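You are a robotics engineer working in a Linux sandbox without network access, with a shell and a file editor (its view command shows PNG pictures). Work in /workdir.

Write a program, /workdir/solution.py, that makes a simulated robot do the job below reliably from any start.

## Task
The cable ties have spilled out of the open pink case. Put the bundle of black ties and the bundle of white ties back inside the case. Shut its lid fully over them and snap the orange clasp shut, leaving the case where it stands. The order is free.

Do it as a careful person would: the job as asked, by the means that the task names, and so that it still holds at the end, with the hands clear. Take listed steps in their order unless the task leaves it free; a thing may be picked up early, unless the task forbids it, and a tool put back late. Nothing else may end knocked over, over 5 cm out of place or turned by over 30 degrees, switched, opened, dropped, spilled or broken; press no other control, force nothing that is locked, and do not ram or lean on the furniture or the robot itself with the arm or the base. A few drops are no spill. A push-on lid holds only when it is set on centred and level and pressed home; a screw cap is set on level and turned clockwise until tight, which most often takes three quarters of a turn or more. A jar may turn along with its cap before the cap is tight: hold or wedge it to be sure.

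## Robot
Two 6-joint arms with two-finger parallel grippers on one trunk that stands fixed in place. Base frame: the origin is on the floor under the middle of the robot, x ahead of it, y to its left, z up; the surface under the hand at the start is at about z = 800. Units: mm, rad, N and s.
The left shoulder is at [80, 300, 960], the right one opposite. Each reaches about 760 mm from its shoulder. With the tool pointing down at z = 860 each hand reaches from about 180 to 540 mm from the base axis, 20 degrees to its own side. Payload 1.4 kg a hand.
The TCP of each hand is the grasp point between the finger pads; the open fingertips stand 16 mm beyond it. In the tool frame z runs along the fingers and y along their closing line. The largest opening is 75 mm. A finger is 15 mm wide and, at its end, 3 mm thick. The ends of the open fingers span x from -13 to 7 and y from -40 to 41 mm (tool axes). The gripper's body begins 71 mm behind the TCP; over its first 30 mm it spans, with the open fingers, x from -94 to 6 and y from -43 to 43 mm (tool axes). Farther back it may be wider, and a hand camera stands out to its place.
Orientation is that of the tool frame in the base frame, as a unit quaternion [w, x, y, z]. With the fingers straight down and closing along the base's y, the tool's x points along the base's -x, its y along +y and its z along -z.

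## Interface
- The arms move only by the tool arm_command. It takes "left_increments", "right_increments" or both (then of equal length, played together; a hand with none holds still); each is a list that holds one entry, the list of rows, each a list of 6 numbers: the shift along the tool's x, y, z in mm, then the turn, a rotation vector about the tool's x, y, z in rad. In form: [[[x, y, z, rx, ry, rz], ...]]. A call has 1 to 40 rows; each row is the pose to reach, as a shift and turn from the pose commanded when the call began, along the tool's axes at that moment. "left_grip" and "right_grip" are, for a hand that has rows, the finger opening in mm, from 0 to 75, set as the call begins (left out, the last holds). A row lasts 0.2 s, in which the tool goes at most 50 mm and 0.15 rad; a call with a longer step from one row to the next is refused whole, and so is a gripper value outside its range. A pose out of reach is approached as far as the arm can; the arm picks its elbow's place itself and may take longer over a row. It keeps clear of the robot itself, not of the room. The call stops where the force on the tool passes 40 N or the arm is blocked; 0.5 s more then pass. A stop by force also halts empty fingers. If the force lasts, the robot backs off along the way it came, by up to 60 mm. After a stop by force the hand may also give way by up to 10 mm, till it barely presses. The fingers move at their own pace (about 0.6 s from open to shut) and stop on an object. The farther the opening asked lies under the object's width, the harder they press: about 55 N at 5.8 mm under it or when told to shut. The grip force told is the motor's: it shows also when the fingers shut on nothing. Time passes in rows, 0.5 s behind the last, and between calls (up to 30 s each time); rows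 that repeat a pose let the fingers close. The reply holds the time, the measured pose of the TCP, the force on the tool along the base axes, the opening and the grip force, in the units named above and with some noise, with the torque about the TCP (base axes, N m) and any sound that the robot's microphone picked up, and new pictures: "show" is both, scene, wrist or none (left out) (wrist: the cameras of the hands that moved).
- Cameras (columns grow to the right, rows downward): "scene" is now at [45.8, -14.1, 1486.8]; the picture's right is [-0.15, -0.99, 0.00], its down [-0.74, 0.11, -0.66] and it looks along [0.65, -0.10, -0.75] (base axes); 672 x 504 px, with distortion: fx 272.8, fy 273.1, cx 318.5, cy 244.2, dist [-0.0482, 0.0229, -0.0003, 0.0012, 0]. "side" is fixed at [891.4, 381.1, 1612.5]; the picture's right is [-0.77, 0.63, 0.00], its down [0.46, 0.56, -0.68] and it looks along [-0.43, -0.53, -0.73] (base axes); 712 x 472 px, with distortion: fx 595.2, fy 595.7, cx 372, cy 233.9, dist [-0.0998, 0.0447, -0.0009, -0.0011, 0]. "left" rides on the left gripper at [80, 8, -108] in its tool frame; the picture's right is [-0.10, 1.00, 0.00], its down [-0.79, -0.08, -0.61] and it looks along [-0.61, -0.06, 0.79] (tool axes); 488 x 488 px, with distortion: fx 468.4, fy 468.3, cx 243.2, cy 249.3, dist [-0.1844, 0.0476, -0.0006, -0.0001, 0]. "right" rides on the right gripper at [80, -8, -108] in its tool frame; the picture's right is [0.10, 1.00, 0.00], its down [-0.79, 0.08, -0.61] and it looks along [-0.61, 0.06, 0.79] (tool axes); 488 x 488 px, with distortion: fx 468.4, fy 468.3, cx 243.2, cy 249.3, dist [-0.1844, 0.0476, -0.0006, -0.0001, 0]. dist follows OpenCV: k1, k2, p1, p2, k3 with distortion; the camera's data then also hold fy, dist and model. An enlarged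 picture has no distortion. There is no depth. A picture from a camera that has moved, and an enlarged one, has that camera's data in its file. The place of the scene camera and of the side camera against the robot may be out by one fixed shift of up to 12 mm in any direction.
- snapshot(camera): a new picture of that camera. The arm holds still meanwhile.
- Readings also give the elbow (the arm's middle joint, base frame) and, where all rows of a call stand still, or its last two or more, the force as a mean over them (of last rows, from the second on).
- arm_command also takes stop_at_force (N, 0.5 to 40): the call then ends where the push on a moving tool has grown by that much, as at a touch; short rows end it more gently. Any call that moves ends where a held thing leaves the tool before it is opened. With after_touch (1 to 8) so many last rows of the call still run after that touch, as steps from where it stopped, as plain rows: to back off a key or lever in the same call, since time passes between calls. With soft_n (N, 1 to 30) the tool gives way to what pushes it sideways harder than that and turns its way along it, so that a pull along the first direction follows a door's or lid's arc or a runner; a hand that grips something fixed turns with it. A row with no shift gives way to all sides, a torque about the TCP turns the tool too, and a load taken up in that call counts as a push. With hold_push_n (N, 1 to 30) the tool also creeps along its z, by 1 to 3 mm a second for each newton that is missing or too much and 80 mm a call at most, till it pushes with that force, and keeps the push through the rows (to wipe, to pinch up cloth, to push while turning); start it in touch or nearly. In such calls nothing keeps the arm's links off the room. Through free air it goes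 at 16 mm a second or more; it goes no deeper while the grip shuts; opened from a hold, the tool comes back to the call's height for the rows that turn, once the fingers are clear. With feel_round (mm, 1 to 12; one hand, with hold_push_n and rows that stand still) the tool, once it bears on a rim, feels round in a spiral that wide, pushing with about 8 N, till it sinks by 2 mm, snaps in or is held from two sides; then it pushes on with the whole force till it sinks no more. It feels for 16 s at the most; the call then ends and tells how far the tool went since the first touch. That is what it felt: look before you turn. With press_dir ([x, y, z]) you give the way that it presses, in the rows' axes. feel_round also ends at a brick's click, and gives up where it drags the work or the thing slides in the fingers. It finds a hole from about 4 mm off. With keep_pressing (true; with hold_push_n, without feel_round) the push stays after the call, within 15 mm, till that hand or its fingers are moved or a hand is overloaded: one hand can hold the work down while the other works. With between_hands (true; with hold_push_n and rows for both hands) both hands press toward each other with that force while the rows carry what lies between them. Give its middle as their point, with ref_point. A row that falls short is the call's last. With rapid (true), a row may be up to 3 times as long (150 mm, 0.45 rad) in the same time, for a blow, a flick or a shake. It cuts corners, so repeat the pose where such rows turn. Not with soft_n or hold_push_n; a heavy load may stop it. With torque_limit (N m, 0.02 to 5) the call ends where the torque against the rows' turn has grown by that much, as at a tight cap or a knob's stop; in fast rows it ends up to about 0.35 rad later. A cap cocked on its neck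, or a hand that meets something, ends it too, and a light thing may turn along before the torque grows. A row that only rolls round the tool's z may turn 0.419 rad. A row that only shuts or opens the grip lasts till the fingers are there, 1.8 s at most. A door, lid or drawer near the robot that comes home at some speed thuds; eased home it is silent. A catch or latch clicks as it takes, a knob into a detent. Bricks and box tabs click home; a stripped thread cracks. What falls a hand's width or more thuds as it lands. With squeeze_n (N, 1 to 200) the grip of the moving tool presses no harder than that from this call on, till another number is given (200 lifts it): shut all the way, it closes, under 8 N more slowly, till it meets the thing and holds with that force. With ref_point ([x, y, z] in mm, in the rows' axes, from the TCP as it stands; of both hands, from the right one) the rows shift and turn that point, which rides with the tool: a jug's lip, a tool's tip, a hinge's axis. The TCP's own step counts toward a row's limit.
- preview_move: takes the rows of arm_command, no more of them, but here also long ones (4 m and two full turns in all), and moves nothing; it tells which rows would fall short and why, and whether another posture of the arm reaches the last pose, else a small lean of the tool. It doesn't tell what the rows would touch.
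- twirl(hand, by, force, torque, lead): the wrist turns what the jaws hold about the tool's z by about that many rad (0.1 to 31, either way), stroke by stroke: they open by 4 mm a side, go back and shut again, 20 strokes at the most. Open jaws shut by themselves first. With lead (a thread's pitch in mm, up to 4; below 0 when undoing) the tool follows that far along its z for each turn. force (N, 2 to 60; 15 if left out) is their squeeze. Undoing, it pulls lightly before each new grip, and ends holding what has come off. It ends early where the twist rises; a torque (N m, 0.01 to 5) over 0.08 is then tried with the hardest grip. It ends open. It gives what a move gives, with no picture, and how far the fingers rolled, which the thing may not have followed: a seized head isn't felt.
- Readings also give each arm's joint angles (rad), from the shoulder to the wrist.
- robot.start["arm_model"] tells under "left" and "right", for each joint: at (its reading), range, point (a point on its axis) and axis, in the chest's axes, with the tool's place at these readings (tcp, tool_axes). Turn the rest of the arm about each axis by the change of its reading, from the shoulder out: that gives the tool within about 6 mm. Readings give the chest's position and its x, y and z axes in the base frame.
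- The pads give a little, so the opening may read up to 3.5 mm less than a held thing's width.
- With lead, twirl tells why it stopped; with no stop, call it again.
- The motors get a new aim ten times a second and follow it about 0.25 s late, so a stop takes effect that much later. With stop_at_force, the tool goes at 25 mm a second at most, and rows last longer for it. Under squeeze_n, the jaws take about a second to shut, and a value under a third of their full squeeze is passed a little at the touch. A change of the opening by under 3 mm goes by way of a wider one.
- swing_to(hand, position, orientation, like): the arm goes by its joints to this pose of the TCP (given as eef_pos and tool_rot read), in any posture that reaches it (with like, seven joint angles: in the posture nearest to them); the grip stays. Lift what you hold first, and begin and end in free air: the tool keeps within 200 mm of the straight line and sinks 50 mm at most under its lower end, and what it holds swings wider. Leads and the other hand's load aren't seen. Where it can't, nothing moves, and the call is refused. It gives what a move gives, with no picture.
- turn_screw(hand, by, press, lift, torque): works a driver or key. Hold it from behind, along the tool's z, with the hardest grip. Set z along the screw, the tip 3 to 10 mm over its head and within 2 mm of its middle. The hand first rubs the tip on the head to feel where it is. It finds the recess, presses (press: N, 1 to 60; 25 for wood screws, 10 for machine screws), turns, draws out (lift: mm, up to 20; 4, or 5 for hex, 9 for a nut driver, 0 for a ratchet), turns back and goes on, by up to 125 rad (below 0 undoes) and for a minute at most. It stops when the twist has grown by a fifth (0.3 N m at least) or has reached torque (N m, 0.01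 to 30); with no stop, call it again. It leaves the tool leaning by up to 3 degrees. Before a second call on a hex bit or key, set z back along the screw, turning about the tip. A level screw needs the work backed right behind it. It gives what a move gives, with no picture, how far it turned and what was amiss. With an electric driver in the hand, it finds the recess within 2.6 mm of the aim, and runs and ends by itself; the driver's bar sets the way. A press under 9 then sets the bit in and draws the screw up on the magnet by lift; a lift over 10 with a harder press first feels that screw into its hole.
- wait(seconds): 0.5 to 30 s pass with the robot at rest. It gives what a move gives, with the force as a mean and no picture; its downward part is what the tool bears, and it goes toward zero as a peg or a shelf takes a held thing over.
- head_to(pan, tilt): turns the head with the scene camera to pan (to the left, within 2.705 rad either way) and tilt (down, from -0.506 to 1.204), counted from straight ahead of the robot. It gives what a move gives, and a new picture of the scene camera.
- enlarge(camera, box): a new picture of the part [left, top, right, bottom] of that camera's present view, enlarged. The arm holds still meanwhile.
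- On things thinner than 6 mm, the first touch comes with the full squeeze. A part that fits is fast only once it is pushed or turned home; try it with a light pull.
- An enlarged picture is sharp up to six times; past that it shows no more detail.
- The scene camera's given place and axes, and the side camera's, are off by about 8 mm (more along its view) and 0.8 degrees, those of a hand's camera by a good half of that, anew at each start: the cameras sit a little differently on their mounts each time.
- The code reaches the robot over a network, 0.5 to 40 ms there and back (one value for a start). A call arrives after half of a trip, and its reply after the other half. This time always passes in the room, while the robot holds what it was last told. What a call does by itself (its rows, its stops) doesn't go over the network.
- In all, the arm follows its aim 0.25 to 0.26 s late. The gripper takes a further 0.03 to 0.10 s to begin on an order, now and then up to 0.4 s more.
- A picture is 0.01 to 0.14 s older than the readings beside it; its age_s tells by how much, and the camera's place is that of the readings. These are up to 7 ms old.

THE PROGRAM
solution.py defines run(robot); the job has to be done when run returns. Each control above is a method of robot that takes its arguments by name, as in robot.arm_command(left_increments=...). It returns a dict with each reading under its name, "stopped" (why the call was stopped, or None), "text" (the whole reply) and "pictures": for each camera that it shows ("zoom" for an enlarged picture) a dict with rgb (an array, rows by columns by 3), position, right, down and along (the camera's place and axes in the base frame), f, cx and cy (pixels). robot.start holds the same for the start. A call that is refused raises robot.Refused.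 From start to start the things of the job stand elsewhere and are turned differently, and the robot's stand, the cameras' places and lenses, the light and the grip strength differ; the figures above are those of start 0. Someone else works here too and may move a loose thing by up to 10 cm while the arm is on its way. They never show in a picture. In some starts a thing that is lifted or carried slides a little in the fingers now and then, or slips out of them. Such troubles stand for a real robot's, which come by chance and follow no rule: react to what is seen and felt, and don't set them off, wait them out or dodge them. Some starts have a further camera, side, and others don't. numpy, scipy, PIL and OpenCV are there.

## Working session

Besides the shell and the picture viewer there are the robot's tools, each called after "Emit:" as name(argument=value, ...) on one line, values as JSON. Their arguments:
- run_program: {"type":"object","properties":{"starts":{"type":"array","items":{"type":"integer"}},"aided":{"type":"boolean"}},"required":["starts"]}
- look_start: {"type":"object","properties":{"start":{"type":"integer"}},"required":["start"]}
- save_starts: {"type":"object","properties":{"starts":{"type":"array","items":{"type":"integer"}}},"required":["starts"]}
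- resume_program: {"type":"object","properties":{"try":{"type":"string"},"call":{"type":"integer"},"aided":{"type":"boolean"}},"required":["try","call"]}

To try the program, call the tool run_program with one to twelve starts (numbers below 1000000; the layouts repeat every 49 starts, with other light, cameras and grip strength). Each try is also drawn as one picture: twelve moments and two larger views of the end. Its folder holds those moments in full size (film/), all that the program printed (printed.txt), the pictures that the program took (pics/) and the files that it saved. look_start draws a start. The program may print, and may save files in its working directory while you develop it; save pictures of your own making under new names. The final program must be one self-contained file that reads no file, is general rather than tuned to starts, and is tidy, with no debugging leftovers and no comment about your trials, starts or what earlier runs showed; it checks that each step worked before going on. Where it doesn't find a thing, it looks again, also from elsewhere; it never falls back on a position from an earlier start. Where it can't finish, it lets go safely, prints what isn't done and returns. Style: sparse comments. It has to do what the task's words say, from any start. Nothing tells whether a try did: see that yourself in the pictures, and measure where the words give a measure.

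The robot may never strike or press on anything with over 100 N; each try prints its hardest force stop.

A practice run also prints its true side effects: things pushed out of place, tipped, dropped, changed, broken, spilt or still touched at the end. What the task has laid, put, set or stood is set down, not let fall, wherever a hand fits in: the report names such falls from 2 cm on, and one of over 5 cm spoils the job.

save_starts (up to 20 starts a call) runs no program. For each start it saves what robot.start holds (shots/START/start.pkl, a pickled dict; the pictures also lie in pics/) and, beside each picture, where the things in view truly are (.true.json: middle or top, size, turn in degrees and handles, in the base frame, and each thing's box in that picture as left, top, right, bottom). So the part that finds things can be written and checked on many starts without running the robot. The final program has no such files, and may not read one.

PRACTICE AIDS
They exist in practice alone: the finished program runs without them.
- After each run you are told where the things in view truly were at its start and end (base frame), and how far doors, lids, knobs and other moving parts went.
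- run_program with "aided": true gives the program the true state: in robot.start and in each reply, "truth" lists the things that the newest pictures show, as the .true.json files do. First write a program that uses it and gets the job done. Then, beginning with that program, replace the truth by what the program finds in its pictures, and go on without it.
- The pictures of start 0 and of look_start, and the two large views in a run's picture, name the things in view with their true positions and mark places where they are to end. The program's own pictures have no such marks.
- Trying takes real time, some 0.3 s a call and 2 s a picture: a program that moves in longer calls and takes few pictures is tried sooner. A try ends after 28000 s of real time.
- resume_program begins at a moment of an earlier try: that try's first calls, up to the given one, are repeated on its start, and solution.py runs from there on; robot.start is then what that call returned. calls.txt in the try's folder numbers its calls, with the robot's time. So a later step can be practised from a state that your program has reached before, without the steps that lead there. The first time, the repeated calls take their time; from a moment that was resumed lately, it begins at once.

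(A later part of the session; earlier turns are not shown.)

```bash
cd /workdir; cat plan.py
```

```text
import numpy as np
from world import *

TIP = np.array([2.3, 0.0, 16.0])
LENS, GAZE = np.array([80.0, 0.0, -108.0]), unit([-0.61, 0, 0.79])
FINGER_EDGES = np.array([[(x, 2.7 * s, 16), (root, 6.5 * s, -5)] for x, root in ((-3, -21.9), (7.7, 7.7)) for s in (-1, 1)])
BUNDLE_POINTS = block((-66, -33, 0, 33, 66), (-9, 9), (0,))
PICK_GAP, DROP_GAP, CLASP_GAP, SHOVE_GAP = 52, 36, 42, 56
CLASP_END, CLASP_HOLD = (108.1, 0, 47.3), (104.5, 0, 44.5)
CLASP_CLEAR = 0.42  # The lid only passes a clasp that is about this far open.
MIDWAY = np.array([430.0, 0.0, TABLE + 6])


def turn(axis, angle):
    return rot(np.multiply.outer(angle, np.eye(3)[axis]))


def apply(R, v):
    return (R @ np.asarray(v, float)[..., None])[..., 0]


def flipped(R):
    return np.swapaxes(R, -1, -2)


def along(p, way, distances):
    return p[..., None, :] + np.array(distances)[:, None] * way[..., None, :]


def backward(R):
    return unit(UP - R[..., 2])


def aimed(arm, p, tilt, swing, roll):
    """Tool axes tilted away from the arm's shoulder, swung to the side and rolled."""
    d = p - arm.model.base
    return turn(2, np.arctan2(d[..., 1], d[..., 0])) @ turn(1, -tilt) @ turn(0, swing) @ DOWN_TOOL @ turn(2, roll)


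def apart(R, other):
    return np.arccos(np.clip(((R * other).sum((-1, -2)) - 1) / 2, -1, 1))


def plan_look(world, arm, points, hint=None, distance=240, margin=0):
    """A pose from which the hand's camera has the points in open view, turned much like hint."""
    middle = points.mean(0)
    hint = aimed(arm, middle, 0.3, 0, 0) if hint is None else hint

    def pose(x):
        R = aimed(arm, middle, *x.T[:3])
        return middle - apply(R, LENS + x[:, 3:4] * unit(GAZE + np.c_[x[:, 4:], 0 * x[:, 0]])), R

    def cost(x):
        p, R = pose(x)
        lens = (p + R @ LENS)[:, None, None]
        body, lid, _ = case_distances(world.case, points[:, None] + np.linspace(0.06, 0.7, 14)[:, None] * (lens - points[:, None]))
        blocked = (np.minimum(body + 4, lid).min(-1) < 5).mean(-1)
        return (strain(world.shortfall(arm, p[:, None], R[:, None], arm.gap) + 12 + margin) + 40 * blocked
                + 6 * apart(R, hint) + np.abs(x[:, 3:] - [distance, 0, 0]) @ [0.04, 14, 14] + 6 * np.maximum((R @ GAZE)[:, 2] + 0.75, 0))

    x, c = search([(-0.4, 1.1), (-0.7, 0.7), (-1.9, 1.9), (185, 420), (-0.3, 0.15), (-0.25, 0.25)], cost, 700, 3)
    return [v[0] for v in pose(x[None])], c


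def plan_way(world, arm, goal, gap):
    """Joint vectors that lead round everything to goal."""
    share = np.linspace(0, 1, 9)[:, None]
    usual = max(world.crowding(arm, np.array([arm.aim, goal]), gap).max() + 1, -14)

    def cost(via):
        q = np.concatenate([arm.aim + share[1:] * (via[:, None] - arm.aim), goal + share[1:-1] * (via[:, None] - goal)], 1)
        detour = np.linalg.norm(via - arm.aim, axis=1) + np.linalg.norm(via - goal, axis=1)
        return np.maximum(world.crowding(arm, q, gap) - usual, 0).sum(1) + 8 * detour + 4 * np.abs(via - halfway).sum(1)

    halfway = (arm.aim + goal) / 2
    if world.crowding(arm, np.linspace(arm.aim, goal, 25), gap).max() <= usual:
        return [goal]
    reach = np.array([0.6, 0.9, 0.8, 0.8, 0.4, 0.8])
    spans = np.c_[np.maximum(halfway - reach, arm.model.low + 0.1), np.minimum(halfway + reach, arm.model.high - 0.1)]
    spans[2, 0] = max(spans[2, 0], 0.3)
    return [search(spans, cost, 400, 3)[0], goal]


GRASPS = [(-50, 50), (-0.95, 0.95), (-0.25, 0.25), (-0.45, 0.45), (0, 1)]
LAYS = [(-14, 14), (-32, 32), (0, 20), (-0.3, 0.3), (-0.15, 0.15), (-0.95, 0.95), (0, 1)]


def grasp(bundle, x):
    """Tool pose on a bundle, and the bundle's middle and axes in the tool once it is gripped."""
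    offset, tilt, lean, skew, flip = x.T
    A = turn(2, bundle.yaw + skew)
    R = A @ turn(0, lean) @ turn(1, tilt) @ turn(2, np.pi * (flip > 0.5)) @ DOWN_TOOL
    spot = bundle.p + offset[..., None] * bundle.axis
    corner = 5.4 * np.abs(R[..., 2, 0]) + PICK_GAP / 2 * np.abs(R[..., 2, 1])
    p = spot + (corner - 5)[..., None] * UP - R @ TIP
    return p, R, apply(flipped(R), spot - offset[..., None] * A[..., 0] - p), flipped(R) @ A


def grasp_cost(world, arm, colour, x):
    p, R, middle, axes = grasp(world.bundles[colour], x)
    lack = world.shortfall(arm, along(p, backward(R), [0, 25, 60]), R[:, None], PICK_GAP, skip=colour)
    return strain(lack) + np.abs(x[:, :4]) @ [0.06, 3, 16, 8], middle, axes


def lay(frame, middle, axes, x):
    """Tool pose that holds a bundle just over the floor of the case, or of another such frame."""
    ahead, across, height, yaw, pitch, roll, flip = x.T
    R = turn(2, frame.yaw + yaw + np.pi * (flip > 0.5)) @ turn(1, pitch) @ turn(0, roll) @ flipped(axes)
    rise = 12.5 + height + 12 * np.abs(np.sin(roll)) + 66 * np.abs(pitch)
    return frame.world(np.stack([ahead, across, rise], -1)) - apply(R, middle), R


def lay_cost(world, arm, colour, frame, middle, axes, x):
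    p, R = lay(frame, middle, axes, x)
    held = np.broadcast_to((middle[..., None, :] + BUNDLE_POINTS @ flipped(axes))[..., None, :, :], (len(x), 1, 10, 3))
    lack = world.shortfall(arm, along(p, UP, [0, 22, 55]), R[:, None], DROP_GAP, held=held, skip=colour)
    return strain(lack) + np.abs(x[:, :6]) @ [0.15, 0, 0.4, 4, 25, 4] + 0.12 * np.abs(np.abs(x[:, 1]) - 21)


def plan_carry(world, arm, colour, frame, seed=None):
    def cost(x):
        c, middle, axes = grasp_cost(world, arm, colour, x[:, :5])
        return c + lay_cost(world, arm, colour, frame, middle, axes, x[:, 5:])

    return search(GRASPS + LAYS, cost, 2000 if seed is None else 200, 5 if seed is None else 3, seed)


def drag(arm, bundle, x):
    """Poses that hook the closed fingers over a bundle and draw it along, and the bundle's places on the way."""
    offset, heading, length, tilt, swing, roll = x.T
    spot = bundle.p + offset[..., None] * bundle.axis
    home = (MIDWAY - bundle.p)[:2]
    heading = heading + np.arctan2(home[1], home[0])
    way = turn(2, heading)[..., 0]
    steps = length[..., None] * np.array([0, 0.33, 0.67, 1])
    # The dragged point leads and the rest swings in behind it like a trailer.
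    angle = wrap(bundle.yaw + np.pi * (offset < 0) - heading)[..., None]
    angles = 2 * np.arctan(np.tan(angle / 2) * np.exp(-steps * (np.abs(offset) / (offset ** 2 + 50 ** 2))[..., None]))
    A = turn(2, heading[..., None] + angles)
    spots = spot[..., None, :] + steps[..., None] * way[..., None, :]
    middles = spots - np.abs(offset)[..., None, None] * A[..., 0]
    R = aimed(arm, bundle.p, tilt, swing, roll)
    low = 5.4 * np.abs(R[..., 2, 0]) + 2.7 * np.abs(R[..., 2, 1])
    lead = 8 + 10 * np.clip(-dot(R[..., 2], way) / -R[..., 2, 2], 0, 1.4)
    tips = spots - lead[..., None, None] * way[..., None, :] + (low - 4)[..., None, None] * UP
    start = tips[..., :1, :] - 6 * way[..., None, :]
    tips = np.concatenate([start + 50 * backward(R)[..., None, :], start, tips[..., 1:, :]], -2)
    return tips - (R @ TIP)[..., None, :], R, middles[..., None, :] + BUNDLE_POINTS @ flipped(A), angles


def plan_drag(world, arm, colour):
    def cost(x):
        p, R, points, angles = drag(arm, world.bundles[colour], x)
        lack = world.shortfall(arm, p, R[:, None], 0, skip=colour)
        rub = np.minimum(world.room.distance(points[:, 1:]), np.min(case_distances(world.case, points[:, 1:]), 0)).min((1, 2))
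        slip = np.maximum(0.75 - np.abs(np.sin(angles)).min(1), 0)
        left = np.linalg.norm(points[:, -1].mean(1) - MIDWAY, axis=1)
        return strain(lack) + 0.8 * np.maximum(10 - rub, 0) + 25 * slip + 0.1 * left + np.abs(x[:, [0, 3, 4]]) @ [0.03, 4, 3]

    return search([(-55, 55), (-1.2, 1.2), (40, 190), (0, 1.05), (-0.6, 0.6), (-1.9, 1.9)], cost)


def bearing(frame, R, depth):
    """Sets the fingers against a face that looks along frame's x, depth below its top edge. Gives the TCP's offset
    from that edge, the way off the contact, and how far the fingers lean over the edge and so bear on it instead."""
    A = flipped(frame) @ R
    tips, roots = np.moveaxis(FINGER_EDGES @ flipped(A)[..., None, :, :], -2, 0)
    down = np.concatenate([tips - roots, A[..., None, :, 2]], -2)
    over = np.maximum(np.arctan2(down[..., 0], -down[..., 2]), 0)
    aside = 0.5 * down[..., 1] / np.maximum(np.hypot(down[..., 0], down[..., 2]), np.abs(down[..., 1]))
    offsets = np.asarray(depth)[..., None, None] * np.stack([np.sin(over), aside, -np.cos(over)], -1)[..., :4, :] - tips
    off = turn(1, -over[..., 4])[..., 0]
    first = np.exp(dot(offsets, off[..., None, :]))
    first /= first.sum(-1, keepdims=True)
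    return apply(frame, (first[..., None] * offsets).sum(-2)), apply(frame, off), dot(first, over[..., :4])


def lid_sweep(arm, case, x):
    """Poses that come down behind the lid and carry it shut with the closed fingers, and the lid's angles."""
    ahead, depth, tilt, tilt_end, swing, roll = x.T[..., None]
    share = np.r_[1, 1, np.linspace(1, 0, 10)]
    angles = case.lid * share
    R = aimed(arm, case.p, tilt_end + (tilt - tilt_end) * share, swing, roll)
    axes = case.R @ turn(0, -angles)
    offset, off, _ = bearing(axes[..., [2, 0, 1]] * [1, -1, -1], R, depth)
    p = case.world(Case.HINGE) + axes @ [0, -114.5, 8.6] + ahead[..., None] * case.R[:, 0] + offset
    p[..., :2, :] += 28 * off[..., :2, :]
    p[..., 0, :] += 45 * backward(R[..., 0, :, :])
    return p, R, angles


def plan_lid(world, arm):
    def cost(x):
        p, R, angles = lid_sweep(arm, world.case, x)
        lack = np.maximum(world.shortfall(arm, p[:, :2], R[:, :2], 0),
                          world.shortfall(arm, p[:, 2::3], R[:, 2::3], 0, touch='lid', lid=angles[2::3, None]))
        return strain(lack) + np.abs(x - [0, 24, 0.1, 0.1, 0, 0]) @ [0, 0.2, 5, 4, 4, 1] + 0.15 * np.abs(np.abs(x[:, 0]) - 45)

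    return search([(-80, 80), (10, 35), (-0.4, 1.2), (-0.4, 1.1), (-0.8, 0.8), (-1.9, 1.9)], cost)


def hook(arm, case, x):
    """Poses that get the closed fingers behind the clasp's end and carry it shut, its angles, and the fingers' lean."""
    depth, tilt, swing, roll = x.T[..., None]
    angles = case.clasp * np.r_[1, 1, np.linspace(1, 0, 7), 0]
    frames = case.R @ turn(1, angles)
    R = aimed(arm, case.world(Case.PIVOT), tilt, swing, roll)
    offset, off, over = bearing(frames, R, depth)
    # Fingers that lean far over the clasp meet its lip before its outer edge.
    p = case.on_clasp(CLASP_END, angles) + offset + 9.3 * np.maximum(-dot(off, frames[..., 0]), 0)[..., None] * off
    p -= np.outer([-7, -7, *np.linspace(3, 7, 7), 0], case.R[:, 0])
    p[..., 0, :] += 40 * backward(R[..., 0, :, :])
    p[..., -1, :] += 8 * off[..., -1, :]
    return p, R, angles, over[..., 0]


def plan_hook(world, arm):
    def cost(x):
        p, R, angles, over = hook(arm, world.case, x)
        lack = np.maximum(world.shortfall(arm, p[:, :1], R, 0),
                          world.shortfall(arm, p[:, [1, 3, 5, 8]], R, 0, touch='clasp', clasp=angles[[1, 3, 5, 8], None]) - 3)
        low = TABLE + 1.5 - (p[:, 1, 2] + (R[:, 0, 2] @ FINGER_EDGES[:, 0].T).min(-1))
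        return (strain(lack) + 3 * np.maximum(low, 0) + 8 * np.maximum(over - 0.6, 0) + 40 * np.maximum(over - 2, 0)
                + 1.2 * np.abs(x[:, 0] - 12) + np.abs(x[:, 1:] - [0.2, 0, 0]) @ [1, 2, 0.3])

    return search([(3, 12), (-0.9, 1.1), (-1.1, 1.1), (-1.9, 1.9)], cost)


def hold(arm, case, x):
    """Poses over and on the shut lid, for the closed fingers to hold the case down."""
    ahead, across, tilt, swing, roll = x.T
    R = aimed(arm, case.p, tilt, swing, roll)
    rise = TIP[2] * R[..., 2, 2] + TIP[0] * R[..., 2, 0] - (R[..., 2, :] @ FINGER_EDGES[:, 0].T).min(-1)
    return along(case.world(np.stack([ahead, across, 44.6 + rise], -1)) - R @ TIP, UP, [45, 0]), R


def plan_hold(world, arm):
    def cost(x):
        p, R = hold(arm, world.case, x)
        return strain(world.shortfall(arm, p, R[:, None], 0, touch='lid')) + np.abs(x - [-30, 0, 0, 0, 0]) @ [0.02, 0.08, 3, 3, 0.3]

    return search([(-78, 50), (-38, 38), (-0.5, 1.1), (-0.9, 0.9), (-1.9, 1.9)], cost, 1200, 4)


def twist(case, x):
    """Poses that pinch the clasp's end by its sides and turn it up round its pivot, and the clasp's angles."""
    tilt, span, flip = x.T[..., None]
    turns = span * np.r_[0, np.linspace(0, 1, 5)]
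    R = case.R @ turn(1, -tilt - turns) @ turn(2, np.pi * (flip > 0.5)) @ DOWN_TOOL
    p = case.on_clasp(CLASP_HOLD, case.clasp - turns) - R @ (TIP - [0, 0, 4])
    p[..., 0, :] += 30 * backward(R[..., 0, :, :])
    return p, R, case.clasp - turns


def plan_twist(world, arm):
    def cost(x):
        p, R, angles = twist(world.case, x)
        lack = world.shortfall(arm, p[:, [0, 1, 3, 5]], R[:, [0, 1, 3, 5]], CLASP_GAP, touch='clasp', clasp=angles[:, [0, 1, 3, 5], None])
        return strain(lack - 3) - 25 * x[:, 1]

    return search([(-0.6, 1.2), (0, world.case.clasp - CLASP_CLEAR), (0, 1)], cost, 600, 3)


def shove(case, x, distance):
    """Poses that slide the case along its length: pushed on its tail from outside, or pulled from inside."""
    tilt, flip = x.T[..., None]
    R = case.R @ turn(1, -tilt) @ turn(2, np.pi * (flip > 0.5)) @ DOWN_TOOL
    frame, edge = (case.R @ turn(2, np.pi), (-96, 0, 42)) if distance > 0 else (case.R, (-92, 0, 36))
    offset, _, over = bearing(frame, R, 20 if distance > 0 else 14)
    p = case.world(edge) + offset + np.outer([10, 10, 0, -abs(distance), 8 - abs(distance)], frame[:, 0])
    p[..., 0, :] += 45 * UP
    return p, R, over[..., 0]


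def plan_shove(world, arm, distance):
    def cost(x):
        p, R, over = shove(world.case, x, distance)
        return strain(world.shortfall(arm, p[:, :2], R, SHOVE_GAP)) + 10 * over + 3 * np.abs(x[:, 0])

    return search([(-0.8, 0.9), (0, 1)], cost, 200, 1)
```

```bash
cd /workdir; cat task.py; cat build.py spy.py exp8.py exp9.py off.py
```

```text
import numpy as np
from plan import *
from arm import *

COLOURS = ('black', 'white')
PARKED = np.array([-0.6, -0.3, 1.7, 1.3, np.pi / 2, 0])
CUBE = block((-1, 1), (-1, 1), (-1, 1))


class Stuck(Exception):
    pass


def bundle_solid(b):
    return b.p + block((-75, 75), (-16, 16), (-6, 6)) @ turn(2, b.yaw).T


class Job:
    def __init__(self, robot):
        self.robot = robot
        self.arms = [Arm(robot, 'right'), Arm(robot, 'left')]
        self.world, self.sight, self.stowed = World(None, None), None, set()

    def travel(self, arm, p, R, grip=None):
        for other in self.arms:
            if other is not arm and self.world.other is None:
                self.park(other)
        q, room = arm.model.inverse(p, R)
        arm.trim = np.zeros(6)
        return room > -0.1 and arm.follow(plan_way(self.world, arm, q, max(arm.gap, grip or 0)), grip=grip)

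    def approach(self, arm, above, p, R, grip=None):
        """Comes to p by way of a pose in free air, and stops once on the way to take out the arm's miss."""
        if not self.travel(arm, above, R, grip):
            return False
        for spot, pace, tries in ((p + 12 * unit(above - p), 12, 3), (p, 4, 1)):
            if not arm.line(spot, R, pace=pace):
                return False
            arm.settle(tries)
        return True

    def park(self, arm):
        if np.abs(arm.aim - PARKED).max() > 0.01:
            arm.follow(plan_way(self.world, arm, PARKED, arm.gap))

    def cheapest(self, plan, *args):
        """The arm whose plan costs least; one that has not been used yet has to be clearly better."""
        best = None
        for arm in sorted(self.arms, key=lambda a: -a.looks):
            if best is None or best[2] > 9:
                x, cost = plan(self.world, arm, *args)
                if best is None or cost + 4 < best[2]:
                    best = arm, x, cost
        log(plan.__name__, best[0].side, best[1] if plan is not plan_look else '', round(best[2], 1))
        return best

    def survey(self):
        """With both arms out of the way, finds the case, the bundles and the obstacles in the head camera."""
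        for arm in self.arms:
            self.park(arm)
        for pan in (-0.05, 0.3, -0.4):
            wide = View(self.robot.head_to(pan=pan, tilt=0.95)['pictures']['scene'])
            corners = wide.pixels(block((230, 860), (-340, 330), (TABLE,)) @ turn(2, pan + 0.05).T)
            box = np.r_[np.maximum(corners.min(0), 0), np.minimum(corners.max(0), wide.size - 1)].astype(int)
            raw = View(self.robot.enlarge(camera='scene', box=box.tolist())['pictures']['zoom'])
            known = self.sight is not None and pan == -0.05
            fit = self.find_case(raw.moved(*self.sight) if known else raw, (0, 0) if known else (0.012, 9))
            if fit:
                break
        else:
            raise Stuck('the case was not found')
        sight = fit.view.R @ raw.R.T, fit.view.p - raw.p
        self.sight = self.sight or sight
        world, view, wide = self.world, fit.view, wide.moved(*sight)
        world.case = fit.case
        for colour in set(COLOURS) - self.stowed:
            world.bundles.pop(colour, None)
            b = find_bundle(view, colour, np.array([540.0, 0.0]), 330, allowed=lambda g: (g[..., 0] > 230))
            log('survey', colour, b.p, round(b.score, 2))
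            if b.score > 0.55:
                world.bundles[colour] = b
        wide.hide(world.case.pink() + world.case.orange() + [bundle_solid(b) for b in world.bundles.values()], 7)
        world.room = Room(wide)

    def find_case(self, view, camera):
        last = self.world.case
        if last:
            fit = Fit(view, last, camera, (20, 0.1, 0.15, 0.3), (15, 5, 1.2))
            if fit.good and fit.share > 0.75:
                return fit
        lids = [Case.LID_OPEN] + ([0.0, 0.9] if last else [])
        fits = [Fit(view, guess, camera, (30, 0.3, 0.2, 0.3), (15, 5, 1.2)) for guess in guess_cases(view, lids)[:3]]
        return max((f for f in fits if f.good), key=lambda f: f.length * f.share, default=None)

    def picture(self, arm):
        """The hand camera's view as read, and as the arm's model places it with the hand's own parts left out."""
        raw = View(self.robot.snapshot(camera=arm.side)['pictures'][arm.side])
        if arm.looks < 2:
            arm.learn_mount(raw)
        view = arm.placed(raw, arm.errors)
        balls, radii = arm_balls(arm, arm.q, arm.gap)
        view.hide(np.split((balls[:FINGERS, None] + CUBE * radii[:FINGERS, None, None] * 0.6).reshape(-1, 3), 2), 5)
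        return raw, view

    def look_at_case(self, arm, points, hint=None, distance=270, slack=8):
        """Finds the case anew with the hand's camera, which also calibrates that arm. Gives the view, or None."""
        pose, _ = plan_look(self.world, arm, self.world.case.world(points), hint, distance, 0 if arm.looks else 25)
        if not self.travel(arm, *pose, grip=75 if arm.looks < 2 else None):
            return None
        raw, view = self.picture(arm)
        fit = Fit(view, self.world.case, (0.06, 15), (0, 0, 0.1, 0.3))
        case = arm.learn_case(raw, fit, slack) if fit.good else None
        log('look case', fit.length, round(fit.share, 2), case and (case.p - self.world.case.p).round(1), np.degrees([fit.case.lid, fit.case.clasp]).round(1))
        if case is None:
            return None
        self.world.case = case
        placed = arm.placed(raw, arm.errors)
        placed.hidden = view.hidden
        return placed

    def calibrate(self, arm):
        for roll in (0, 0.9, -0.9, 0.4):
            if arm.looks < 2:
                hint = aimed(arm, self.world.case.p, 0.4, 0, roll)
                if not self.look_at_case(arm, block((-70, 70), (-30, 30), (45,)), hint, 310, 1.5):
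                    self.survey()
        if arm.looks < 2:
            raise Stuck('the hand camera does not find the case')

    def look_for(self, arm, colour, points, hint=None, distance=250):
        pose, _ = plan_look(self.world, arm, points, hint, distance)
        if not self.travel(arm, *pose, grip=75):
            return None
        view = self.picture(arm)[1]
        view.hide(self.world.case.pink())
        b = find_bundle(view, colour, points.mean(0), 120)
        log('look for', colour, (b.p - points.mean(0)).round(1), round(b.score, 2))
        return b if b.score > 0.5 else None

    def confirm(self, arm, colour, hint):
        """Looks at the bundle from near by; True if it lies about where it was thought to."""
        self.calibrate(arm)
        old = self.world.bundles[colour]
        new = self.look_for(arm, colour, old.points(), hint)
        if new is None:
            del self.world.bundles[colour]
            return False
        self.world.bundles[colour] = new
        new.yaw = old.yaw + wrap(2 * (new.yaw - old.yaw)) / 2
        new.axis = turn(2, new.yaw)[:, 0]
        return np.linalg.norm(new.p - old.p) < 25 and abs(new.yaw - old.yaw) < 0.2

    def seek(self, colour):
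        self.survey()
        around = self.world.case.world([(0, 150, 6), (0, -130, 6), (190, 0, 6), (-170, 0, 6)])
        for spot in [*around, *block((620, 400), (0, 200, -150), (TABLE + 6,))]:
            if colour in self.world.bundles:
                return
            points = spot + block((-40, 40), (-40, 40), (0,))
            arm, _, cost = self.cheapest(plan_look, points, None, 320)
            if cost < 60:
                self.calibrate(arm)
                found = self.look_for(arm, colour, points, None, 320)
                if found:
                    self.world.bundles[colour] = found
        if colour not in self.world.bundles:
            raise Stuck(f'the {colour} bundle was not found')

    def draw_nearer(self, colour):
        arm, x, cost = self.cheapest(plan_drag, colour)
        if not self.confirm(arm, colour, drag(arm, self.world.bundles[colour], x)[1]):
            return
        p, R = drag(arm, self.world.bundles[colour], x)[:2]
        if self.travel(arm, p[0], R, grip=0) and arm.line(p[1], R, pace=10):
            arm.settle()
            arm.follow(arm.model.inverse(p[2:], R)[0], pace=8)
        arm.line(arm.pose()[0] + 50 * UP)
        self.survey()

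    def carry(self, arm, colour, frame, x):
        """Picks the bundle up and lays it down in frame. True if it stayed in the fingers."""
        world = self.world
        x, cost = plan_carry(world, arm, colour, frame, x)
        p, R, middle, axes = grasp(world.bundles[colour], x[:5])
        above = p + 60 * backward(R)
        if not self.approach(arm, above, p, R, PICK_GAP):
            return False
        arm.grip(0)
        log('gripped', arm.gap, (arm.pose()[0] - p).round(1))
        del world.bundles[colour]
        arm.line(above, R, pace=20)
        arm.held = middle + BUNDLE_POINTS @ axes.T
        if frame is world.case and arm.gap > 4:
            R = lay(frame, middle, axes, x[5:])[1]
            if not self.look_at_case(arm, block((-70, 70), (-30, 30), (45,)), R):
                self.survey()
            frame = world.case
        if arm.gap > 4:
            y, cost = search(LAYS, lambda y: lay_cost(world, arm, colour, frame, middle, axes, y), 600, 4, x[5:])
            log('lay', y, cost)
            p, R = lay(frame, middle, axes, y)
            self.approach(arm, p + 55 * UP, p, R)
        held, arm.held = arm.gap > 4, None
        p, R = arm.pose(arm.aim)
        log('release', arm.gap)
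        if held:
            axis = R @ axes[:, 0]
            world.bundles[colour] = Bundle(np.r_[(p + R @ middle)[:2], TABLE + 8], np.arctan2(axis[1], axis[0]))
            arm.grip(max(DROP_GAP, arm.gap + 12))
            arm.follow(arm.model.inverse(np.array([p - 14 * R[:, 2], p - 14 * R[:, 2] + 50 * UP]), R)[0], pace=15)
        return held

    def in_case(self, arm, colour):
        view = self.look_at_case(arm, block((-60, 60), (-25, 25), (12,)), arm.pose()[1], 290)
        if view is None:
            return False
        case = self.world.case
        b = find_bundle(view, colour, case.p, 60, TABLE + 9)
        inside = (np.abs(case.local(b.points())[:, :2]) < [96, 54]).all()
        log('in case', colour, case.local(b.p).round(1), round(b.score, 2), inside)
        if b.score > 0.3 and inside:
            self.world.bundles[colour] = b
            return True
        return False

    def stow(self, colour):
        world = self.world
        for _ in range(8):
            if colour not in world.bundles:
                self.seek(colour)
            arm, x, cost = self.cheapest(plan_carry, colour, world.case)
            if cost > 26:
                self.draw_nearer(colour)
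            elif self.confirm(arm, colour, grasp(world.bundles[colour], x[:5])[1]):
                if self.carry(arm, colour, world.case, x) and self.in_case(arm, colour):
                    self.stowed.add(colour)
                    return
                world.bundles.pop(colour, None)
        raise Stuck(f'the {colour} bundle is not in the case')

    def shut_lid(self):
        world = self.world
        world.bundles = {}
        for attempt in range(4):
            arm, x, cost = self.cheapest(plan_lid)
            self.calibrate(arm)
            p, R, _ = lid_sweep(arm, world.case, x)
            if self.travel(arm, p[0], R[0], grip=0):
                q = arm.model.inverse(p, R)[0]
                arm.follow(q[1:2], pace=15) and arm.follow(q[2:-1], pace=7) and arm.follow(q[-1:], pace=3)
                arm.line(p[-1] - 4 * UP, pace=2)
                arm.line(arm.pose()[0] + 50 * UP)
            world.case.lid = 0.0
            self.survey()
            log('lid', np.degrees(world.case.lid))
            if world.case.lid < 0.04:
                return
        raise Stuck('the lid is not shut')

    def share_clasp(self):
        """Chooses the arm that works the clasp, and where the other one holds the case down if it can."""
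        world, options = self.world, []
        for worker, holder in (self.arms, self.arms[::-1]):
            x, cost = plan_hook(world, worker)
            p, R, _, over = hook(worker, world.case, x)
            options.append((cost + 25 + 60 * max(over - 0.8, 0), worker, x, None, None))
            if cost < 80:
                world.other = swept(worker, worker.model.inverse(p[[0, 1, -2]], R)[0], 0)
                y, more = plan_hold(world, holder)
                world.other = None
                options.append((cost + more, worker, x, holder, y))
        log('share', [(round(o[0]), o[1].side, o[3] is not None) for o in options])
        return min(options, key=lambda o: o[0])[1:]

    def hold_down(self, arm, y):
        p, R = hold(arm, self.world.case, y)
        if not self.approach(arm, p[0], p[1] + 3 * UP, R, 0):
            return False
        for depth in (16, 22):
            if not arm.line(p[1] - depth * UP, R, pace=3):
                return False
            log('hold', arm.miss().round(1), arm.reply[arm.side + '_contact_force'])
            if arm.miss()[2] < -13:
                self.world.other = swept(arm, arm.q, 0)
                return True
        return False

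    def look_at_clasp(self, arm, hint):
        points = np.r_[block((40,), (-35, 35), (50,)), self.world.case.local(self.world.case.on_clasp(CLASP_END, [0, 0.6]))]
        return self.look_at_case(arm, points, hint, 220)

    def shut_clasp(self):
        world = self.world
        worker, x, holder, y = self.share_clasp()
        self.calibrate(worker)
        if holder:
            self.calibrate(holder)
            self.hold_down(holder, y)
        for attempt in range(5):
            self.look_at_clasp(worker, hook(worker, world.case, x)[1][0])
            log('clasp', np.degrees(world.case.clasp), SPY[0].state())
            if world.case.clasp < 0.07:
                break
            x, cost = plan_hook(world, worker)
            p, R, _, over = hook(worker, world.case, x)
            log('hook', x, round(cost), over)
            if self.approach(worker, p[0], p[1], R[0], 0):
                for k in range(2, 9):
                    worker.line(p[k], R[0], pace=3, show='scene')
                    log('  ', (world.case.R.T @ -worker.miss()).round(1), world.case.R.T @ worker.reply[worker.side + '_contact_force'], SPY[0].state())
                worker.line(p[9], R[0], pace=5)
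            worker.line(worker.pose()[0] + 40 * backward(R[0]))
        self.park(worker)
        world.other = None
        if holder:
            holder.line(holder.pose()[0] + 50 * UP, pace=15)
            self.park(holder)

    def begin(self):
        for arm in self.arms:
            arm.line(arm.pose()[0] + 170 * UP)
            arm.follow([PARKED])
        self.survey()
import sys,re
mods=sys.argv[1:]
head=[];body=[]
for m in mods:
    L=open(m+'.py').read().split('\n'); keep=[]
    for l in L:
        if re.match(r'from \w+ import \*',l): continue
        if re.match(r'(import|from) ',l):
            if l not in head: head.append(l)
            continue
        keep.append(l)
    body.append('\n'.join(keep).strip('\n'))
std=sorted(h for h in head if h.split()[1] in('copy','itertools','math','time','pickle','collections'))
rest=sorted((h for h in head if h not in std),key=lambda h:(h.startswith('from'),h))
doc=open('doc.txt').read() if 'task' in mods else ''
open('solution.py','w').write(doc+'\n'.join(std)+'\n\n'+'\n'.join(rest)+'\n\n'+'\n\n\n'.join(body)+'\n')
import pickle
np.set_printoptions(suppress=True,linewidth=200,precision=2)
class Spy:
    def __init__(s,robot):
        s.r=robot; s.start=robot.start; s.Refused=robot.Refused; s.T={}; s.n=0; s.log=[('start',{},robot.start)]; s.note(robot.start); s.T0=dict(s.T)
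    def note(s,o):
        for t in o.get('truth',[]): s.T[t['name']]=t
    def __getattr__(s,name):
        def f(**kw):
            o=getattr(s.r,name)(**kw); s.n+=1; s.note(o); s.log.append((name,kw,o)); s.o=o
            extra={k:v for k,v in o.items() if ('sound' in k or 'heard' in k or 'reach' in k)}
            if extra or o.get('stopped'): print('   #',s.n,o.get('stopped'),extra)
            return o
        return f
    def state(s):
        T=s.T; c=T['pink case']; c0=s.T0['pink case']
        return 'case d%s dyaw %s tilt %s lid %s clasp %s'%(np.array(c['centre'])-c0['centre'],c['yaw']-c0['yaw'],c['tilt'],T['pink case lid']['now'],T.get('orange case clasp',{}).get('now'))
    def save(s): pickle.dump(s.log,open('log.pkl','wb'))
def orient(az,tilt,roll,side=0):
    return rot([0,0,az])@rot([0,-tilt,0])@rot([side,0,0])@DOWN_TOOL@rot([0,0,roll])
def scene_case(S):
    v=View(S.start['pictures']['scene'])
    f=max([Fit(v,g,(0.012,9),(30,.3,.1,.1),(15,5,2)) for g in guess_cases(v,[Case.LID_OPEN])[:3]],key=lambda f:f.length*f.share)
    return f.case
def look(a,case,slack=1.5,loose=(0,0,.03,.05)):
    a.send([a.aim+a.lead],show='both'); v=View(a.reply['pictures'][a.side])
    if a.looks<2: a.learn_mount(v)
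    f=Fit(a.placed(v,a.errors),case,(0.06,15),loose)
    c=a.learn_case(v,f,slack) if f.good else None
    print('look',f.length,round(f.share,2),c is not None and (c.p-case.p).round(1),np.degrees([f.case.lid,f.case.clasp]).round(1))
    return c or case
def calibrate(a,case,rolls=(0,.8)):
    az=np.arctan2(*(case.p-a.model.base)[[1,0]])
    a.line(a.pose()[0]+[0,0,90])
    a.follow([a.model.inverse(a.model.base*[1,1,0]+[330,0,1050],orient(0,.5,0))[0]])
    for roll in rolls:
        R=orient(az,.5,roll)
        for dist in (150,170,200,230,260,300):
            p=case.p+[0,0,38]-R@np.array([-0.61,0,0.79])*dist*.6-R[:,2]*dist*.45
            low=min(p[2],(p+R@[80,0,-108])[2],(p+R@[0,40,16])[2],(p+R@[0,-40,16])[2])
            if low>975 and a.model.inverse(p,R)[1]>0.03: break
        else: continue
        a.follow([a.model.inverse(p,R)[0]],rest=1); case=look(a,case)
    return case
def tip_to(S,a,tip,R,label='',joint=False,settle=False,see=True,at=(2,0,16),**kw):
    p=tip-R@np.array(at,float)
    q,room=a.model.inverse(p,R)
    if room<-.05: print('UNREACH',label,room,q); return
    if see and not settle: kw['show']='scene'
    a.follow([q],**kw) if joint else a.line(p,R,**kw)
    if settle:
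        a.settle()
        if see: a.send([a.aim+a.lead],show='scene')
    if see: print(label,'err',(a.pose()[0]-p).round(1),'F',a.reply[a.side+'_contact_force'],'gap',a.gap,S.state())
def shut(S,a,case):
    az=np.arctan2(*(case.p-a.model.base)[[1,0]])
    P=lambda ang,off=0,r=95:case.on_lid([0,58-r,44.6+off],np.radians(ang))
    for t in (.2,.3,.4,.5,.6,.7,.8,.9):
        R=orient(az,t,0)
        if min(a.model.inverse(p-R@[2,0,16],R)[1] for p in (P(110,45)+[0,0,70],P(60),P(30),P(0),P(0,50)))>0: break
    tip_to(S,a,P(110,45)+[0,0,70],R,'above',joint=True,grip=0,see=False)
    tip_to(S,a,P(110,45),R,'behind',see=False,pace=15)
    path=[P(ang,6) for ang in(110,100,90,75,60,45,30,15,8,4,0)]
    a.follow(a.model.inverse(np.array(path)-R@[2,0,16],R)[0],pace=8)
    tip_to(S,a,P(0,0),R,'press',see=False,pace=2)
    tip_to(S,a,P(0,50),R,'off')
    return Case(case.p,case.yaw,0.0)
class Follow:
    def __init__(s,S,case): s.S=S; s.c=case; s.t=S.T['pink case']
    def __call__(s):
        t=s.S.T['pink case']; d=np.array(t['centre'])-s.t['centre']
        return Case(s.c.p+d,s.c.yaw+np.radians(t['yaw']-s.t['yaw']),np.radians(s.S.T['pink case lid']['now']),np.radians(s.S.T['orange case clasp']['now']))
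SPY=[]
def log(*a): print('#%d'%SPY[0].n,*a)
def ladder(S,job,rolls):
    w=job.world; arm,holder=job.arms
    job.calibrate(arm); job.calibrate(holder)
    Rs=[w.case.R@turn(1,b)@turn(2,r)@DOWN_TOOL for r in rolls for b in(-.8,-.3)]
    w.other=swept(arm,np.array([arm.model.inverse(w.case.world([x,0,40]),R)[0] for R in Rs for x in(110,)]),0)
    y,c=plan_hold(w,holder); w.other=None; log('hold',y,c)
    job.hold_down(holder,y)
    job.look_at_clasp(arm,Rs[1])
    now=Follow(S,w.case)
    def peek(): arm.follow([arm.aim],show='both'); w.case=now()
    peek()
    for step in range(5):
        a0=w.case.clasp
        if a0<.1: break
        for beta in np.radians([-60,-53,-46,-39,-32,-25,-18]):
            c=w.case; a0=c.clasp
            R=c.R@turn(1,beta+(0 if rolls[0]==0 else .18))@turn(2,rolls[0])@DOWN_TOOL
            end=max(a0-.35,0) if a0>.5 else 0
            angles=np.r_[a0,a0,np.linspace(a0,end,4)]; fr=c.R@turn(1,angles)
            offset,off,ov=bearing(fr,R,9.)
            p=c.on_clasp(CLASP_END,angles)+offset+9.3*np.maximum(-dot(off,fr[...,0]),0)[...,None]*off-np.outer([-7,-7,4,5,6,7],c.R[:,0]); p[0]+=40*backward(R)
            o=w.other; w.other=None; lack=w.shortfall(arm,p[None,1:3],R[None,None],0,touch='clasp')[0]; w.other=o
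            if lack>4: continue
            job.approach(arm,p[0],p[1],R,0); E=[]
            for k in range(2,6): arm.line(p[k],R,pace=3); E.append(c.R.T@-arm.miss())
            arm.line(p[-1]+12*off[-1],pace=6); arm.line(p[-1]+12*off[-1]+30*UP); peek()
            log('a0 %.0f beta %.0f over %.2f'%(np.degrees(a0),np.degrees(beta),ov[0]),'-> %.1f'%np.degrees(w.case.clasp),'slid',c.local(w.case.p).round(0),'miss xz',np.array(E)[:,[0,2]].round(0).ravel())
            if a0-w.case.clasp>.1: break
def run(robot):
    S=Spy(robot); SPY.append(S); job=Job(S)
    try:
        job.begin()
        job.shut_lid(); log(S.state())
        ladder(S,job,[0] if S.T0['pink case']['centre'][0]%2==0 else [1.57])
    finally: S.save()
SPY=[]
def log(*a): print('#%d'%SPY[0].n,*a)
def run(robot):
    S=Spy(robot); SPY.append(S); job=Job(S)
    try:
        job.begin()
        job.shut_lid(); log(S.state())
        job.shut_clasp(); log(S.state())
    finally: S.save()
import t15,t17,pickle,os,time,sys
from plan import *
from t17 import LT,truth,Fake
from arm import Arm
np.set_printoptions(suppress=True,precision=2,linewidth=200)
def first(s): 
    c=[t['centre'] for f in __import__('glob').glob(f'shots/{s}/pics/*.true.json') for t in __import__('json').load(open(f))['things'] if t['name']=='wound stator']
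    c=np.array(c); y=c[:,1].max(); row=c[c[:,1]>y-20]; k=row[:,2].argmin()
    pen=LT[s].get('green pen')
    y=min((-329,-379,-429),key=lambda v:abs(v-y))
    x=(row[:,0]-(row[:,2]-824)*44/37).min()
    return x,y
def world(s):
    st=pickle.load(open(f'shots/{s}/start.pkl','rb')); arms=[Arm(Fake(st),h) for h in('right','left')]
    case,B=truth(s); f=f'v/room{s}.pkl'
    if not os.path.exists(f):
        ref=Room(t17.setup(13)[1]); room=Room(t15.setup(s,LT[s])[1]); x,y=first(s)
        H=ref.height.copy(); H[:,65:]=0
        H=np.roll(H,(round((x-420)/7),round((y+329)/7)),(0,1)); H[:,100:]=0
        k=65+round((y+329)/7); H[:,k:]=room.height[:,k:]; room.height=H
        room.build(7*cv2.distanceTransform((H>12).astype(np.uint8),cv2.DIST_L2,5)); room.field=room.field.astype(np.float32)
        pickle.dump(room,open(f,'wb'))
    w=World(pickle.load(open(f,'rb')),case); w.bundles=B
    return w,arms
ALL=[s for s in LT if s<49 or s==67]
if __name__=='__main__':
    for s in eval(sys.argv[1]):
        w,arms=world(s); out='%2d'%s
        for colour in w.bundles:
            t=time.time()
            res=[(*plan_stow(w,a,colour),a) for a in arms]; x,c,a=min(res,key=lambda r:r[1])
            l,e,m,ax=picking(w,a,colour,x[None,:5]); l2,e2=laying(w,a,colour,m,ax,x[None,5:])
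            out+=' | %s %s cost %4.0f/%4.0f lack %3.0f %3.0f s %3.0f t %5.2f l %5.2f k %5.2f h %2.0f r %5.2f'%(colour[0],a.side[0],res[0][1],res[1][1],l[0],l2[0],*x[:4],x[7],x[10])
        print(out,'%.1fs'%(time.time()-t),flush=True)
```

```bash
cd /workdir; ls runs; cat t15.py t17.py t18.py t23.py t25.py; cat runs/021*47*/printed.txt 2>/dev/null | head -60; cat runs/020*47*/printed.txt | head -50
```

```text
004_start20
004_start4
005_start4
006_start24
006_start4
006_start46
007_start4
008_start4
009_start47
010_start47
011_start47
012_start44
013_start47
014_start47
015_start0
015_start1
015_start13
015_start19
015_start20
015_start30
015_start33
015_start44
016_start47
017_start47
018_start47
019_start28
019_start29
020_start44
020_start47
021_start32
021_start47
import pickle,sys,time
from lay import *
from world import *
from arm import Arm
from mont import mont
class Fake:
    def __init__(s,start): s.start=start
def setup(s,T):
    st=pickle.load(open(f'shots/{s}/start.pkl','rb')); rb=Fake(st)
    arms=[Arm(rb,h) for h in('right','left')]
    v=View(st['pictures']['scene'])
    case=Case(T['pink case']['centre'],np.radians(T['pink case']['yaw']))
    B={c:Bundle(T[c+' cable tie bundle']['centre'],np.radians(T[c+' cable tie bundle']['yaw'])) for c in('black','white') if c+' cable tie bundle' in T}
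    f=Fit(v,case,(0.012,9),(0,0,0,0),(15,5,2)); v=f.view
    v.hide(case.pink()+case.orange(),7)
    v.hide([b.p+block((-75,75),(-16,16),(-6,6))@rot([0,0,b.yaw]).T for b in B.values()],5)
    cube=block((-1,1),(-1,1),(-1,1))
    for a in arms:
        m,r=arm_balls(a,a.q,75); v.hide([c+cube*(k*.8+5) for c,k in zip(m,r)],7)
    return arms,v,case,B
if __name__=='__main__':
    LT=layouts(); ims=[]
    for s in eval(sys.argv[1]):
        arms,v,case,B=setup(s,LT[s]); t=time.time(); room=Room(v); print(s,time.time()-t)
        g=Room.CORNER+6*np.moveaxis(np.indices((170,250,1)),0,-1)[:,:,0]
        top=sample(v.rgb,v.pixels(g)).astype(np.uint8)[::-1,::-1,::-1]
        h=cv2.applyColorMap(np.clip(room.height,0,255).astype(np.uint8),cv2.COLORMAP_JET)[::-1,::-1]
        ims.append(np.concatenate([top,h],0).copy())
    mont(ims,'v/a.png',4,1.6,eval(sys.argv[1]))
import pickle,sys,time
from lay import *
from world import *
from arm import Arm
from mont import mont
class Fake:
    def __init__(s,start): s.start=start
LT=layouts()
def truth(s):
    T=LT[s]
    case=Case(T['pink case']['centre'],np.radians(T['pink case']['yaw']))
    B={c:Bundle(T[c+' cable tie bundle']['centre'],np.radians(T[c+' cable tie bundle']['yaw'])) for c in('black','white') if c+' cable tie bundle' in T}
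    return case,B
def setup(s):
    L=pickle.load(open(f'runs/015_start{s}/log.pkl','rb')); rb=Fake(L[0][2])
    arms=[Arm(rb,h) for h in('right','left')]
    o=L[-2][2]; v=View(o['pictures']['scene']); case,B=truth(s)
    for a in arms: a.take(o)
    f=Fit(v,case,(0.012,9),(0,0,0,0),(15,5,2)); v=f.view
    v.hide(case.pink()+case.orange(),7)
    v.hide([b.p+block((-75,75),(-16,16),(-6,6))@rot([0,0,b.yaw]).T for b in B.values()],5)
    return arms,v,case,B
if __name__=='__main__':
    ims=[]
    for s in eval(sys.argv[1]):
        arms,v,case,B=setup(s); t=time.time(); room=Room(v); print(s,time.time()-t)
        g=Room.CORNER+7*np.moveaxis(np.indices((120,200,1)),0,-1)[:,:,0]
        top=sample(v.rgb,v.pixels(g)).astype(np.uint8)[::-1,::-1,::-1]
        h=cv2.applyColorMap(np.clip(room.height,0,255).astype(np.uint8),cv2.COLORMAP_JET)[::-1,::-1]
        ims.append(np.concatenate([top,h],0).copy())
    mont(ims,'v/a.png',4,2,eval(sys.argv[1]))
from off import *
from mont import mont
def top(w,extra=()):
    k=.55; im=np.full((int(620*k),int(760*k),3),255,np.uint8)
    px=lambda P:np.c_[(380-P[:,1])*k,(850-P[:,0])*k].astype(np.int32)
    H=w.room.height
    for i,j in np.argwhere(H>0):
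        c=px(np.array([[140+7*i,-700+7*j]]))[0]; g=200 if H[i,j]<=12 else 90
        cv2.rectangle(im,tuple(c-2),tuple(c+2),(g,g,g),-1)
    for v,col in[(w.case.pink()[0],(180,150,255)),(w.case.pink()[3],(100,60,220)),(np.concatenate(w.case.orange()),(0,140,255))]:
        cv2.fillConvexPoly(im,cv2.convexHull(px(v)),col)
    for c,b in w.bundles.items(): cv2.fillConvexPoly(im,cv2.convexHull(px(b.p+block((-70,70),(-11,11),(0,))@rot([0,0,b.yaw]).T)),(0,0,0) if c=='black' else (0,200,0))
    for y in(-300,300):
        for r in(525,680): cv2.circle(im,tuple(px(np.array([[60,y]]))[0]),int(r*k),(255,150,0),1)
    for P in extra: cv2.polylines(im,[px(P)],False,(255,0,255),2)
    return im
if __name__=='__main__':
    S=eval(sys.argv[1]); mont([top(world(s)[0]) for s in S],'v/a.png',4,1,S)
from off import *
if __name__=='__main__':
  for s in eval(sys.argv[1]):
    w,arms=world(s); w.bundles={}; c0=w.case; out='%2d'%s; t=time.time()
    w.case=Case(c0.p,c0.yaw,0.)
    for a,b in (arms,arms[::-1]):
        w.other=None; x,c=plan_hook(w,a); p,R,ang,over=hook(a,w.case,x)
        out+=' | %s c%4.0f over %.2f'%(a.side[0],c,over)
        if c<60:
            a.gap=0; w.other=swept(a,a.model.inverse(p[[0,1,8]],R)[0],0); y,c2=plan_hold(w,b); out+=' %s hold %4.0f %s'%(x,c2,y[:3].round(1))
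            if c+c2<14: break
    print(out,flush=True)
import pickle,sys
from task import *
import task
from t17 import Fake
np.set_printoptions(suppress=True,precision=1,linewidth=200)
L=pickle.load(open('runs/020_start44/log.pkl','rb'))
arm=Arm(Fake(L[0][2]),'right')
T={}
st=[np.array(t['centre']) for l in L for t in l[2].get('truth',[]) if t['name']=='wound stator']
print([t for t in L[0][2]['truth'] if t['name']=='wound stator'][0])
st=np.unique(np.round(np.array(st)/4)*4,axis=0); st=st[(st[:,1]>-345)]; print(st.T)
for i in (48,50,53,55,58,61,63):
    arm.take(L[i][2]); b,r=arm_balls(arm,arm.q,0)
    d=b[:,None]-st; dist=np.maximum(np.hypot(d[...,0],d[...,1])-44,np.abs(d[...,2])-24)
    k,j=np.unravel_index((dist-r[:,None]).argmin(),dist.shape); print(i,'ball',k-FINGERS,b[k],'r',r[k],'dist',dist[k,j].round(1),st[j])
w=View(L[15][2]['pictures']['scene']) if 'scene' in L[15][2].get('pictures',{}) else None
print([(i,l[0]) for i,l in enumerate(L) if l[0]=='head_to'])
room=Room(w); i0=int((640-140)/7)
for i in range(i0-6,i0+14,2): print(140+7*i,room.height[i,52:68].astype(int))
print(-700+7*np.arange(52,68))
#4 survey black [340. 128. 806.] 0.87
#4 survey white [615.  22. 806.] 0.76
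#4 plan_lid right [-44.25  24.84   0.17   0.11  -0.01   0.07] 0.8
#6 look case 716 0.95 [0.3 0.  0. ] [110.2  71.2]
#8 look case 968 0.99 [-0.1  0.5  0. ] [109.8  69.6]
#11 survey black [340. 128. 806.] 0.87
#11 survey white [615.  22. 806.] 0.76
#11 lid 109.89400400861149
#11 plan_lid right [-44.91  24.18   0.28   0.1   -0.     0.02] 1.0
   # 15 None {'heard': 'thud'}
#20 survey black [340. 128. 806.] 0.87
#20 survey white [615.  23. 806.] 0.88
#20 lid -0.5030109698579932
#20 case d[ 0. -1.  0.] dyaw 0.0 tilt 0 lid -0.0 clasp 70.0
#22 look case 624 1.0 [0.2 0.1 0. ] [-0.1 70.4]
#24 look case 644 0.99 [1.1 1.  0. ] [-0.2 70.9]
#24 hold [-73.08   0.45   1.1   -0.01   1.89] 4.7936413326370175
#31 hold [ -4.5   6.6 -18.2] [-0.6, 2.7, 4.1]
#33 look case 388 0.99 [ 2.6 -3.   0. ] [ 0.1 69.3]
#45 a0 70 beta -46 over 2.02 -> 42.9 slid [-1. -1.  0.] miss xz [7. 3. 7. 2. 7. 3. 7. 4.]
#56 a0 43 beta -60 over 1.79 -> 14.0 slid [0. 0. 0.] miss xz [5. 5. 5. 5. 6. 5. 6. 4.]
#67 a0 14 beta -60 over 1.29 -> 0.0 slid [-1. -1.  0.] miss xz [4. 3. 5. 4. 5. 4. 5. 4.]
#4 survey white [615.  22. 806.] 0.75
#4 survey black [341. 127. 806.] 0.87
#4 plan_lid right [-44.87  24.45   0.15   0.1    0.1   -0.02] 0.8
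#6 look case 764 0.95 [0.3 0.  0. ] [110.   71.1]
#8 look case 1072 0.99 [-0.1  0.5  0. ] [109.7  69.8]
#11 survey white [615.  22. 806.] 0.75
#11 survey black [341. 127. 806.] 0.87
#11 lid 109.96855312323402
#11 plan_lid right [-44.91  24.18   0.28   0.1   -0.     0.02] 1.0
   # 15 None {'heard': 'thud'}
#20 survey white [614.  23. 806.] 0.88
#20 survey black [339. 128. 806.] 0.87
#20 lid -0.49908661829954376
#20 case d[ 0. -2.  0.] dyaw 1.0 tilt 0 lid -0.0 clasp 70.0
#20 share [(87, 'right', False), (13, 'right', True), (69, 'left', False), (11, 'left', True)]
#22 look case 624 1.0 [0.2 0.1 0. ] [-0.  68.8]
#24 look case 640 0.99 [0.9 0.9 0. ] [-0.2 71.3]
#29 hold [  0.4  -0.7 -12.6] [5.1, 1.1, 9.8]
#31 look case 244 1.0 [-1.6 -7.6  0. ] [-0.7 71.2]
#31 clasp 71.22491390477771 case d[ 0. -1.  0.] dyaw 1.0 tilt 0 lid -0.0 clasp 70.0
#31 hook [12.    0.85 -0.46 -0.95] 11 1.4247398873097408
#37    [5.  0.5 0.3] [ 8.97 -4.82 -1.  ] case d[ 0. -1.  0.] dyaw 1.0 tilt 0 lid -0.0 clasp 70.0
#38    [ 4.6  1.7 -4.7] [ 8.64 -4.37 -1.9 ] case d[ 0. -1.  0.] dyaw 1.0 tilt 0 lid -0.0 clasp 67.9
#39    [ 6.8  2.4 -5.5] [ 8.16 -4.19 -2.3 ] case d[ 0. -1.  0.] dyaw 1.0 tilt 0 lid -0.0 clasp 57.2
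#40    [ 8.8  2.6 -3.1] [ 8.36 -3.51 -0.6 ] case d[ 0. -1.  0.] dyaw 1.0 tilt 0 lid -0.0 clasp 43.2
#41    [10.3  2.  -1.9] [ 6.54 -2.22 -0.1 ] case d[ 0. -1.  0.] dyaw 1.0 tilt 0 lid -0.0 clasp 31.3
#42    [9.9 2.8 2. ] [ 9.78 -3.53 -0.5 ] case d[ 0. -1.  0.] dyaw 1.0 tilt 0 lid -0.0 clasp 13.6
#43    [9.9 1.1 1.5] [ 3.41 -0.22 -2.1 ] case d[ 0. -1.  0.] dyaw 1.0 tilt 0 lid -0.0 clasp -0.0
#47 look case 268 1.0 [-0.4  2.7  0. ] [-0.8  0. ]
#47 clasp 0.0 case d[-1. -1.  0.] dyaw 1.0 tilt 0 lid -0.0 clasp 0.0
#50 case d[-1. -1.  0.] dyaw 1.0 tilt 0 lid -0.0 clasp 0.0
```

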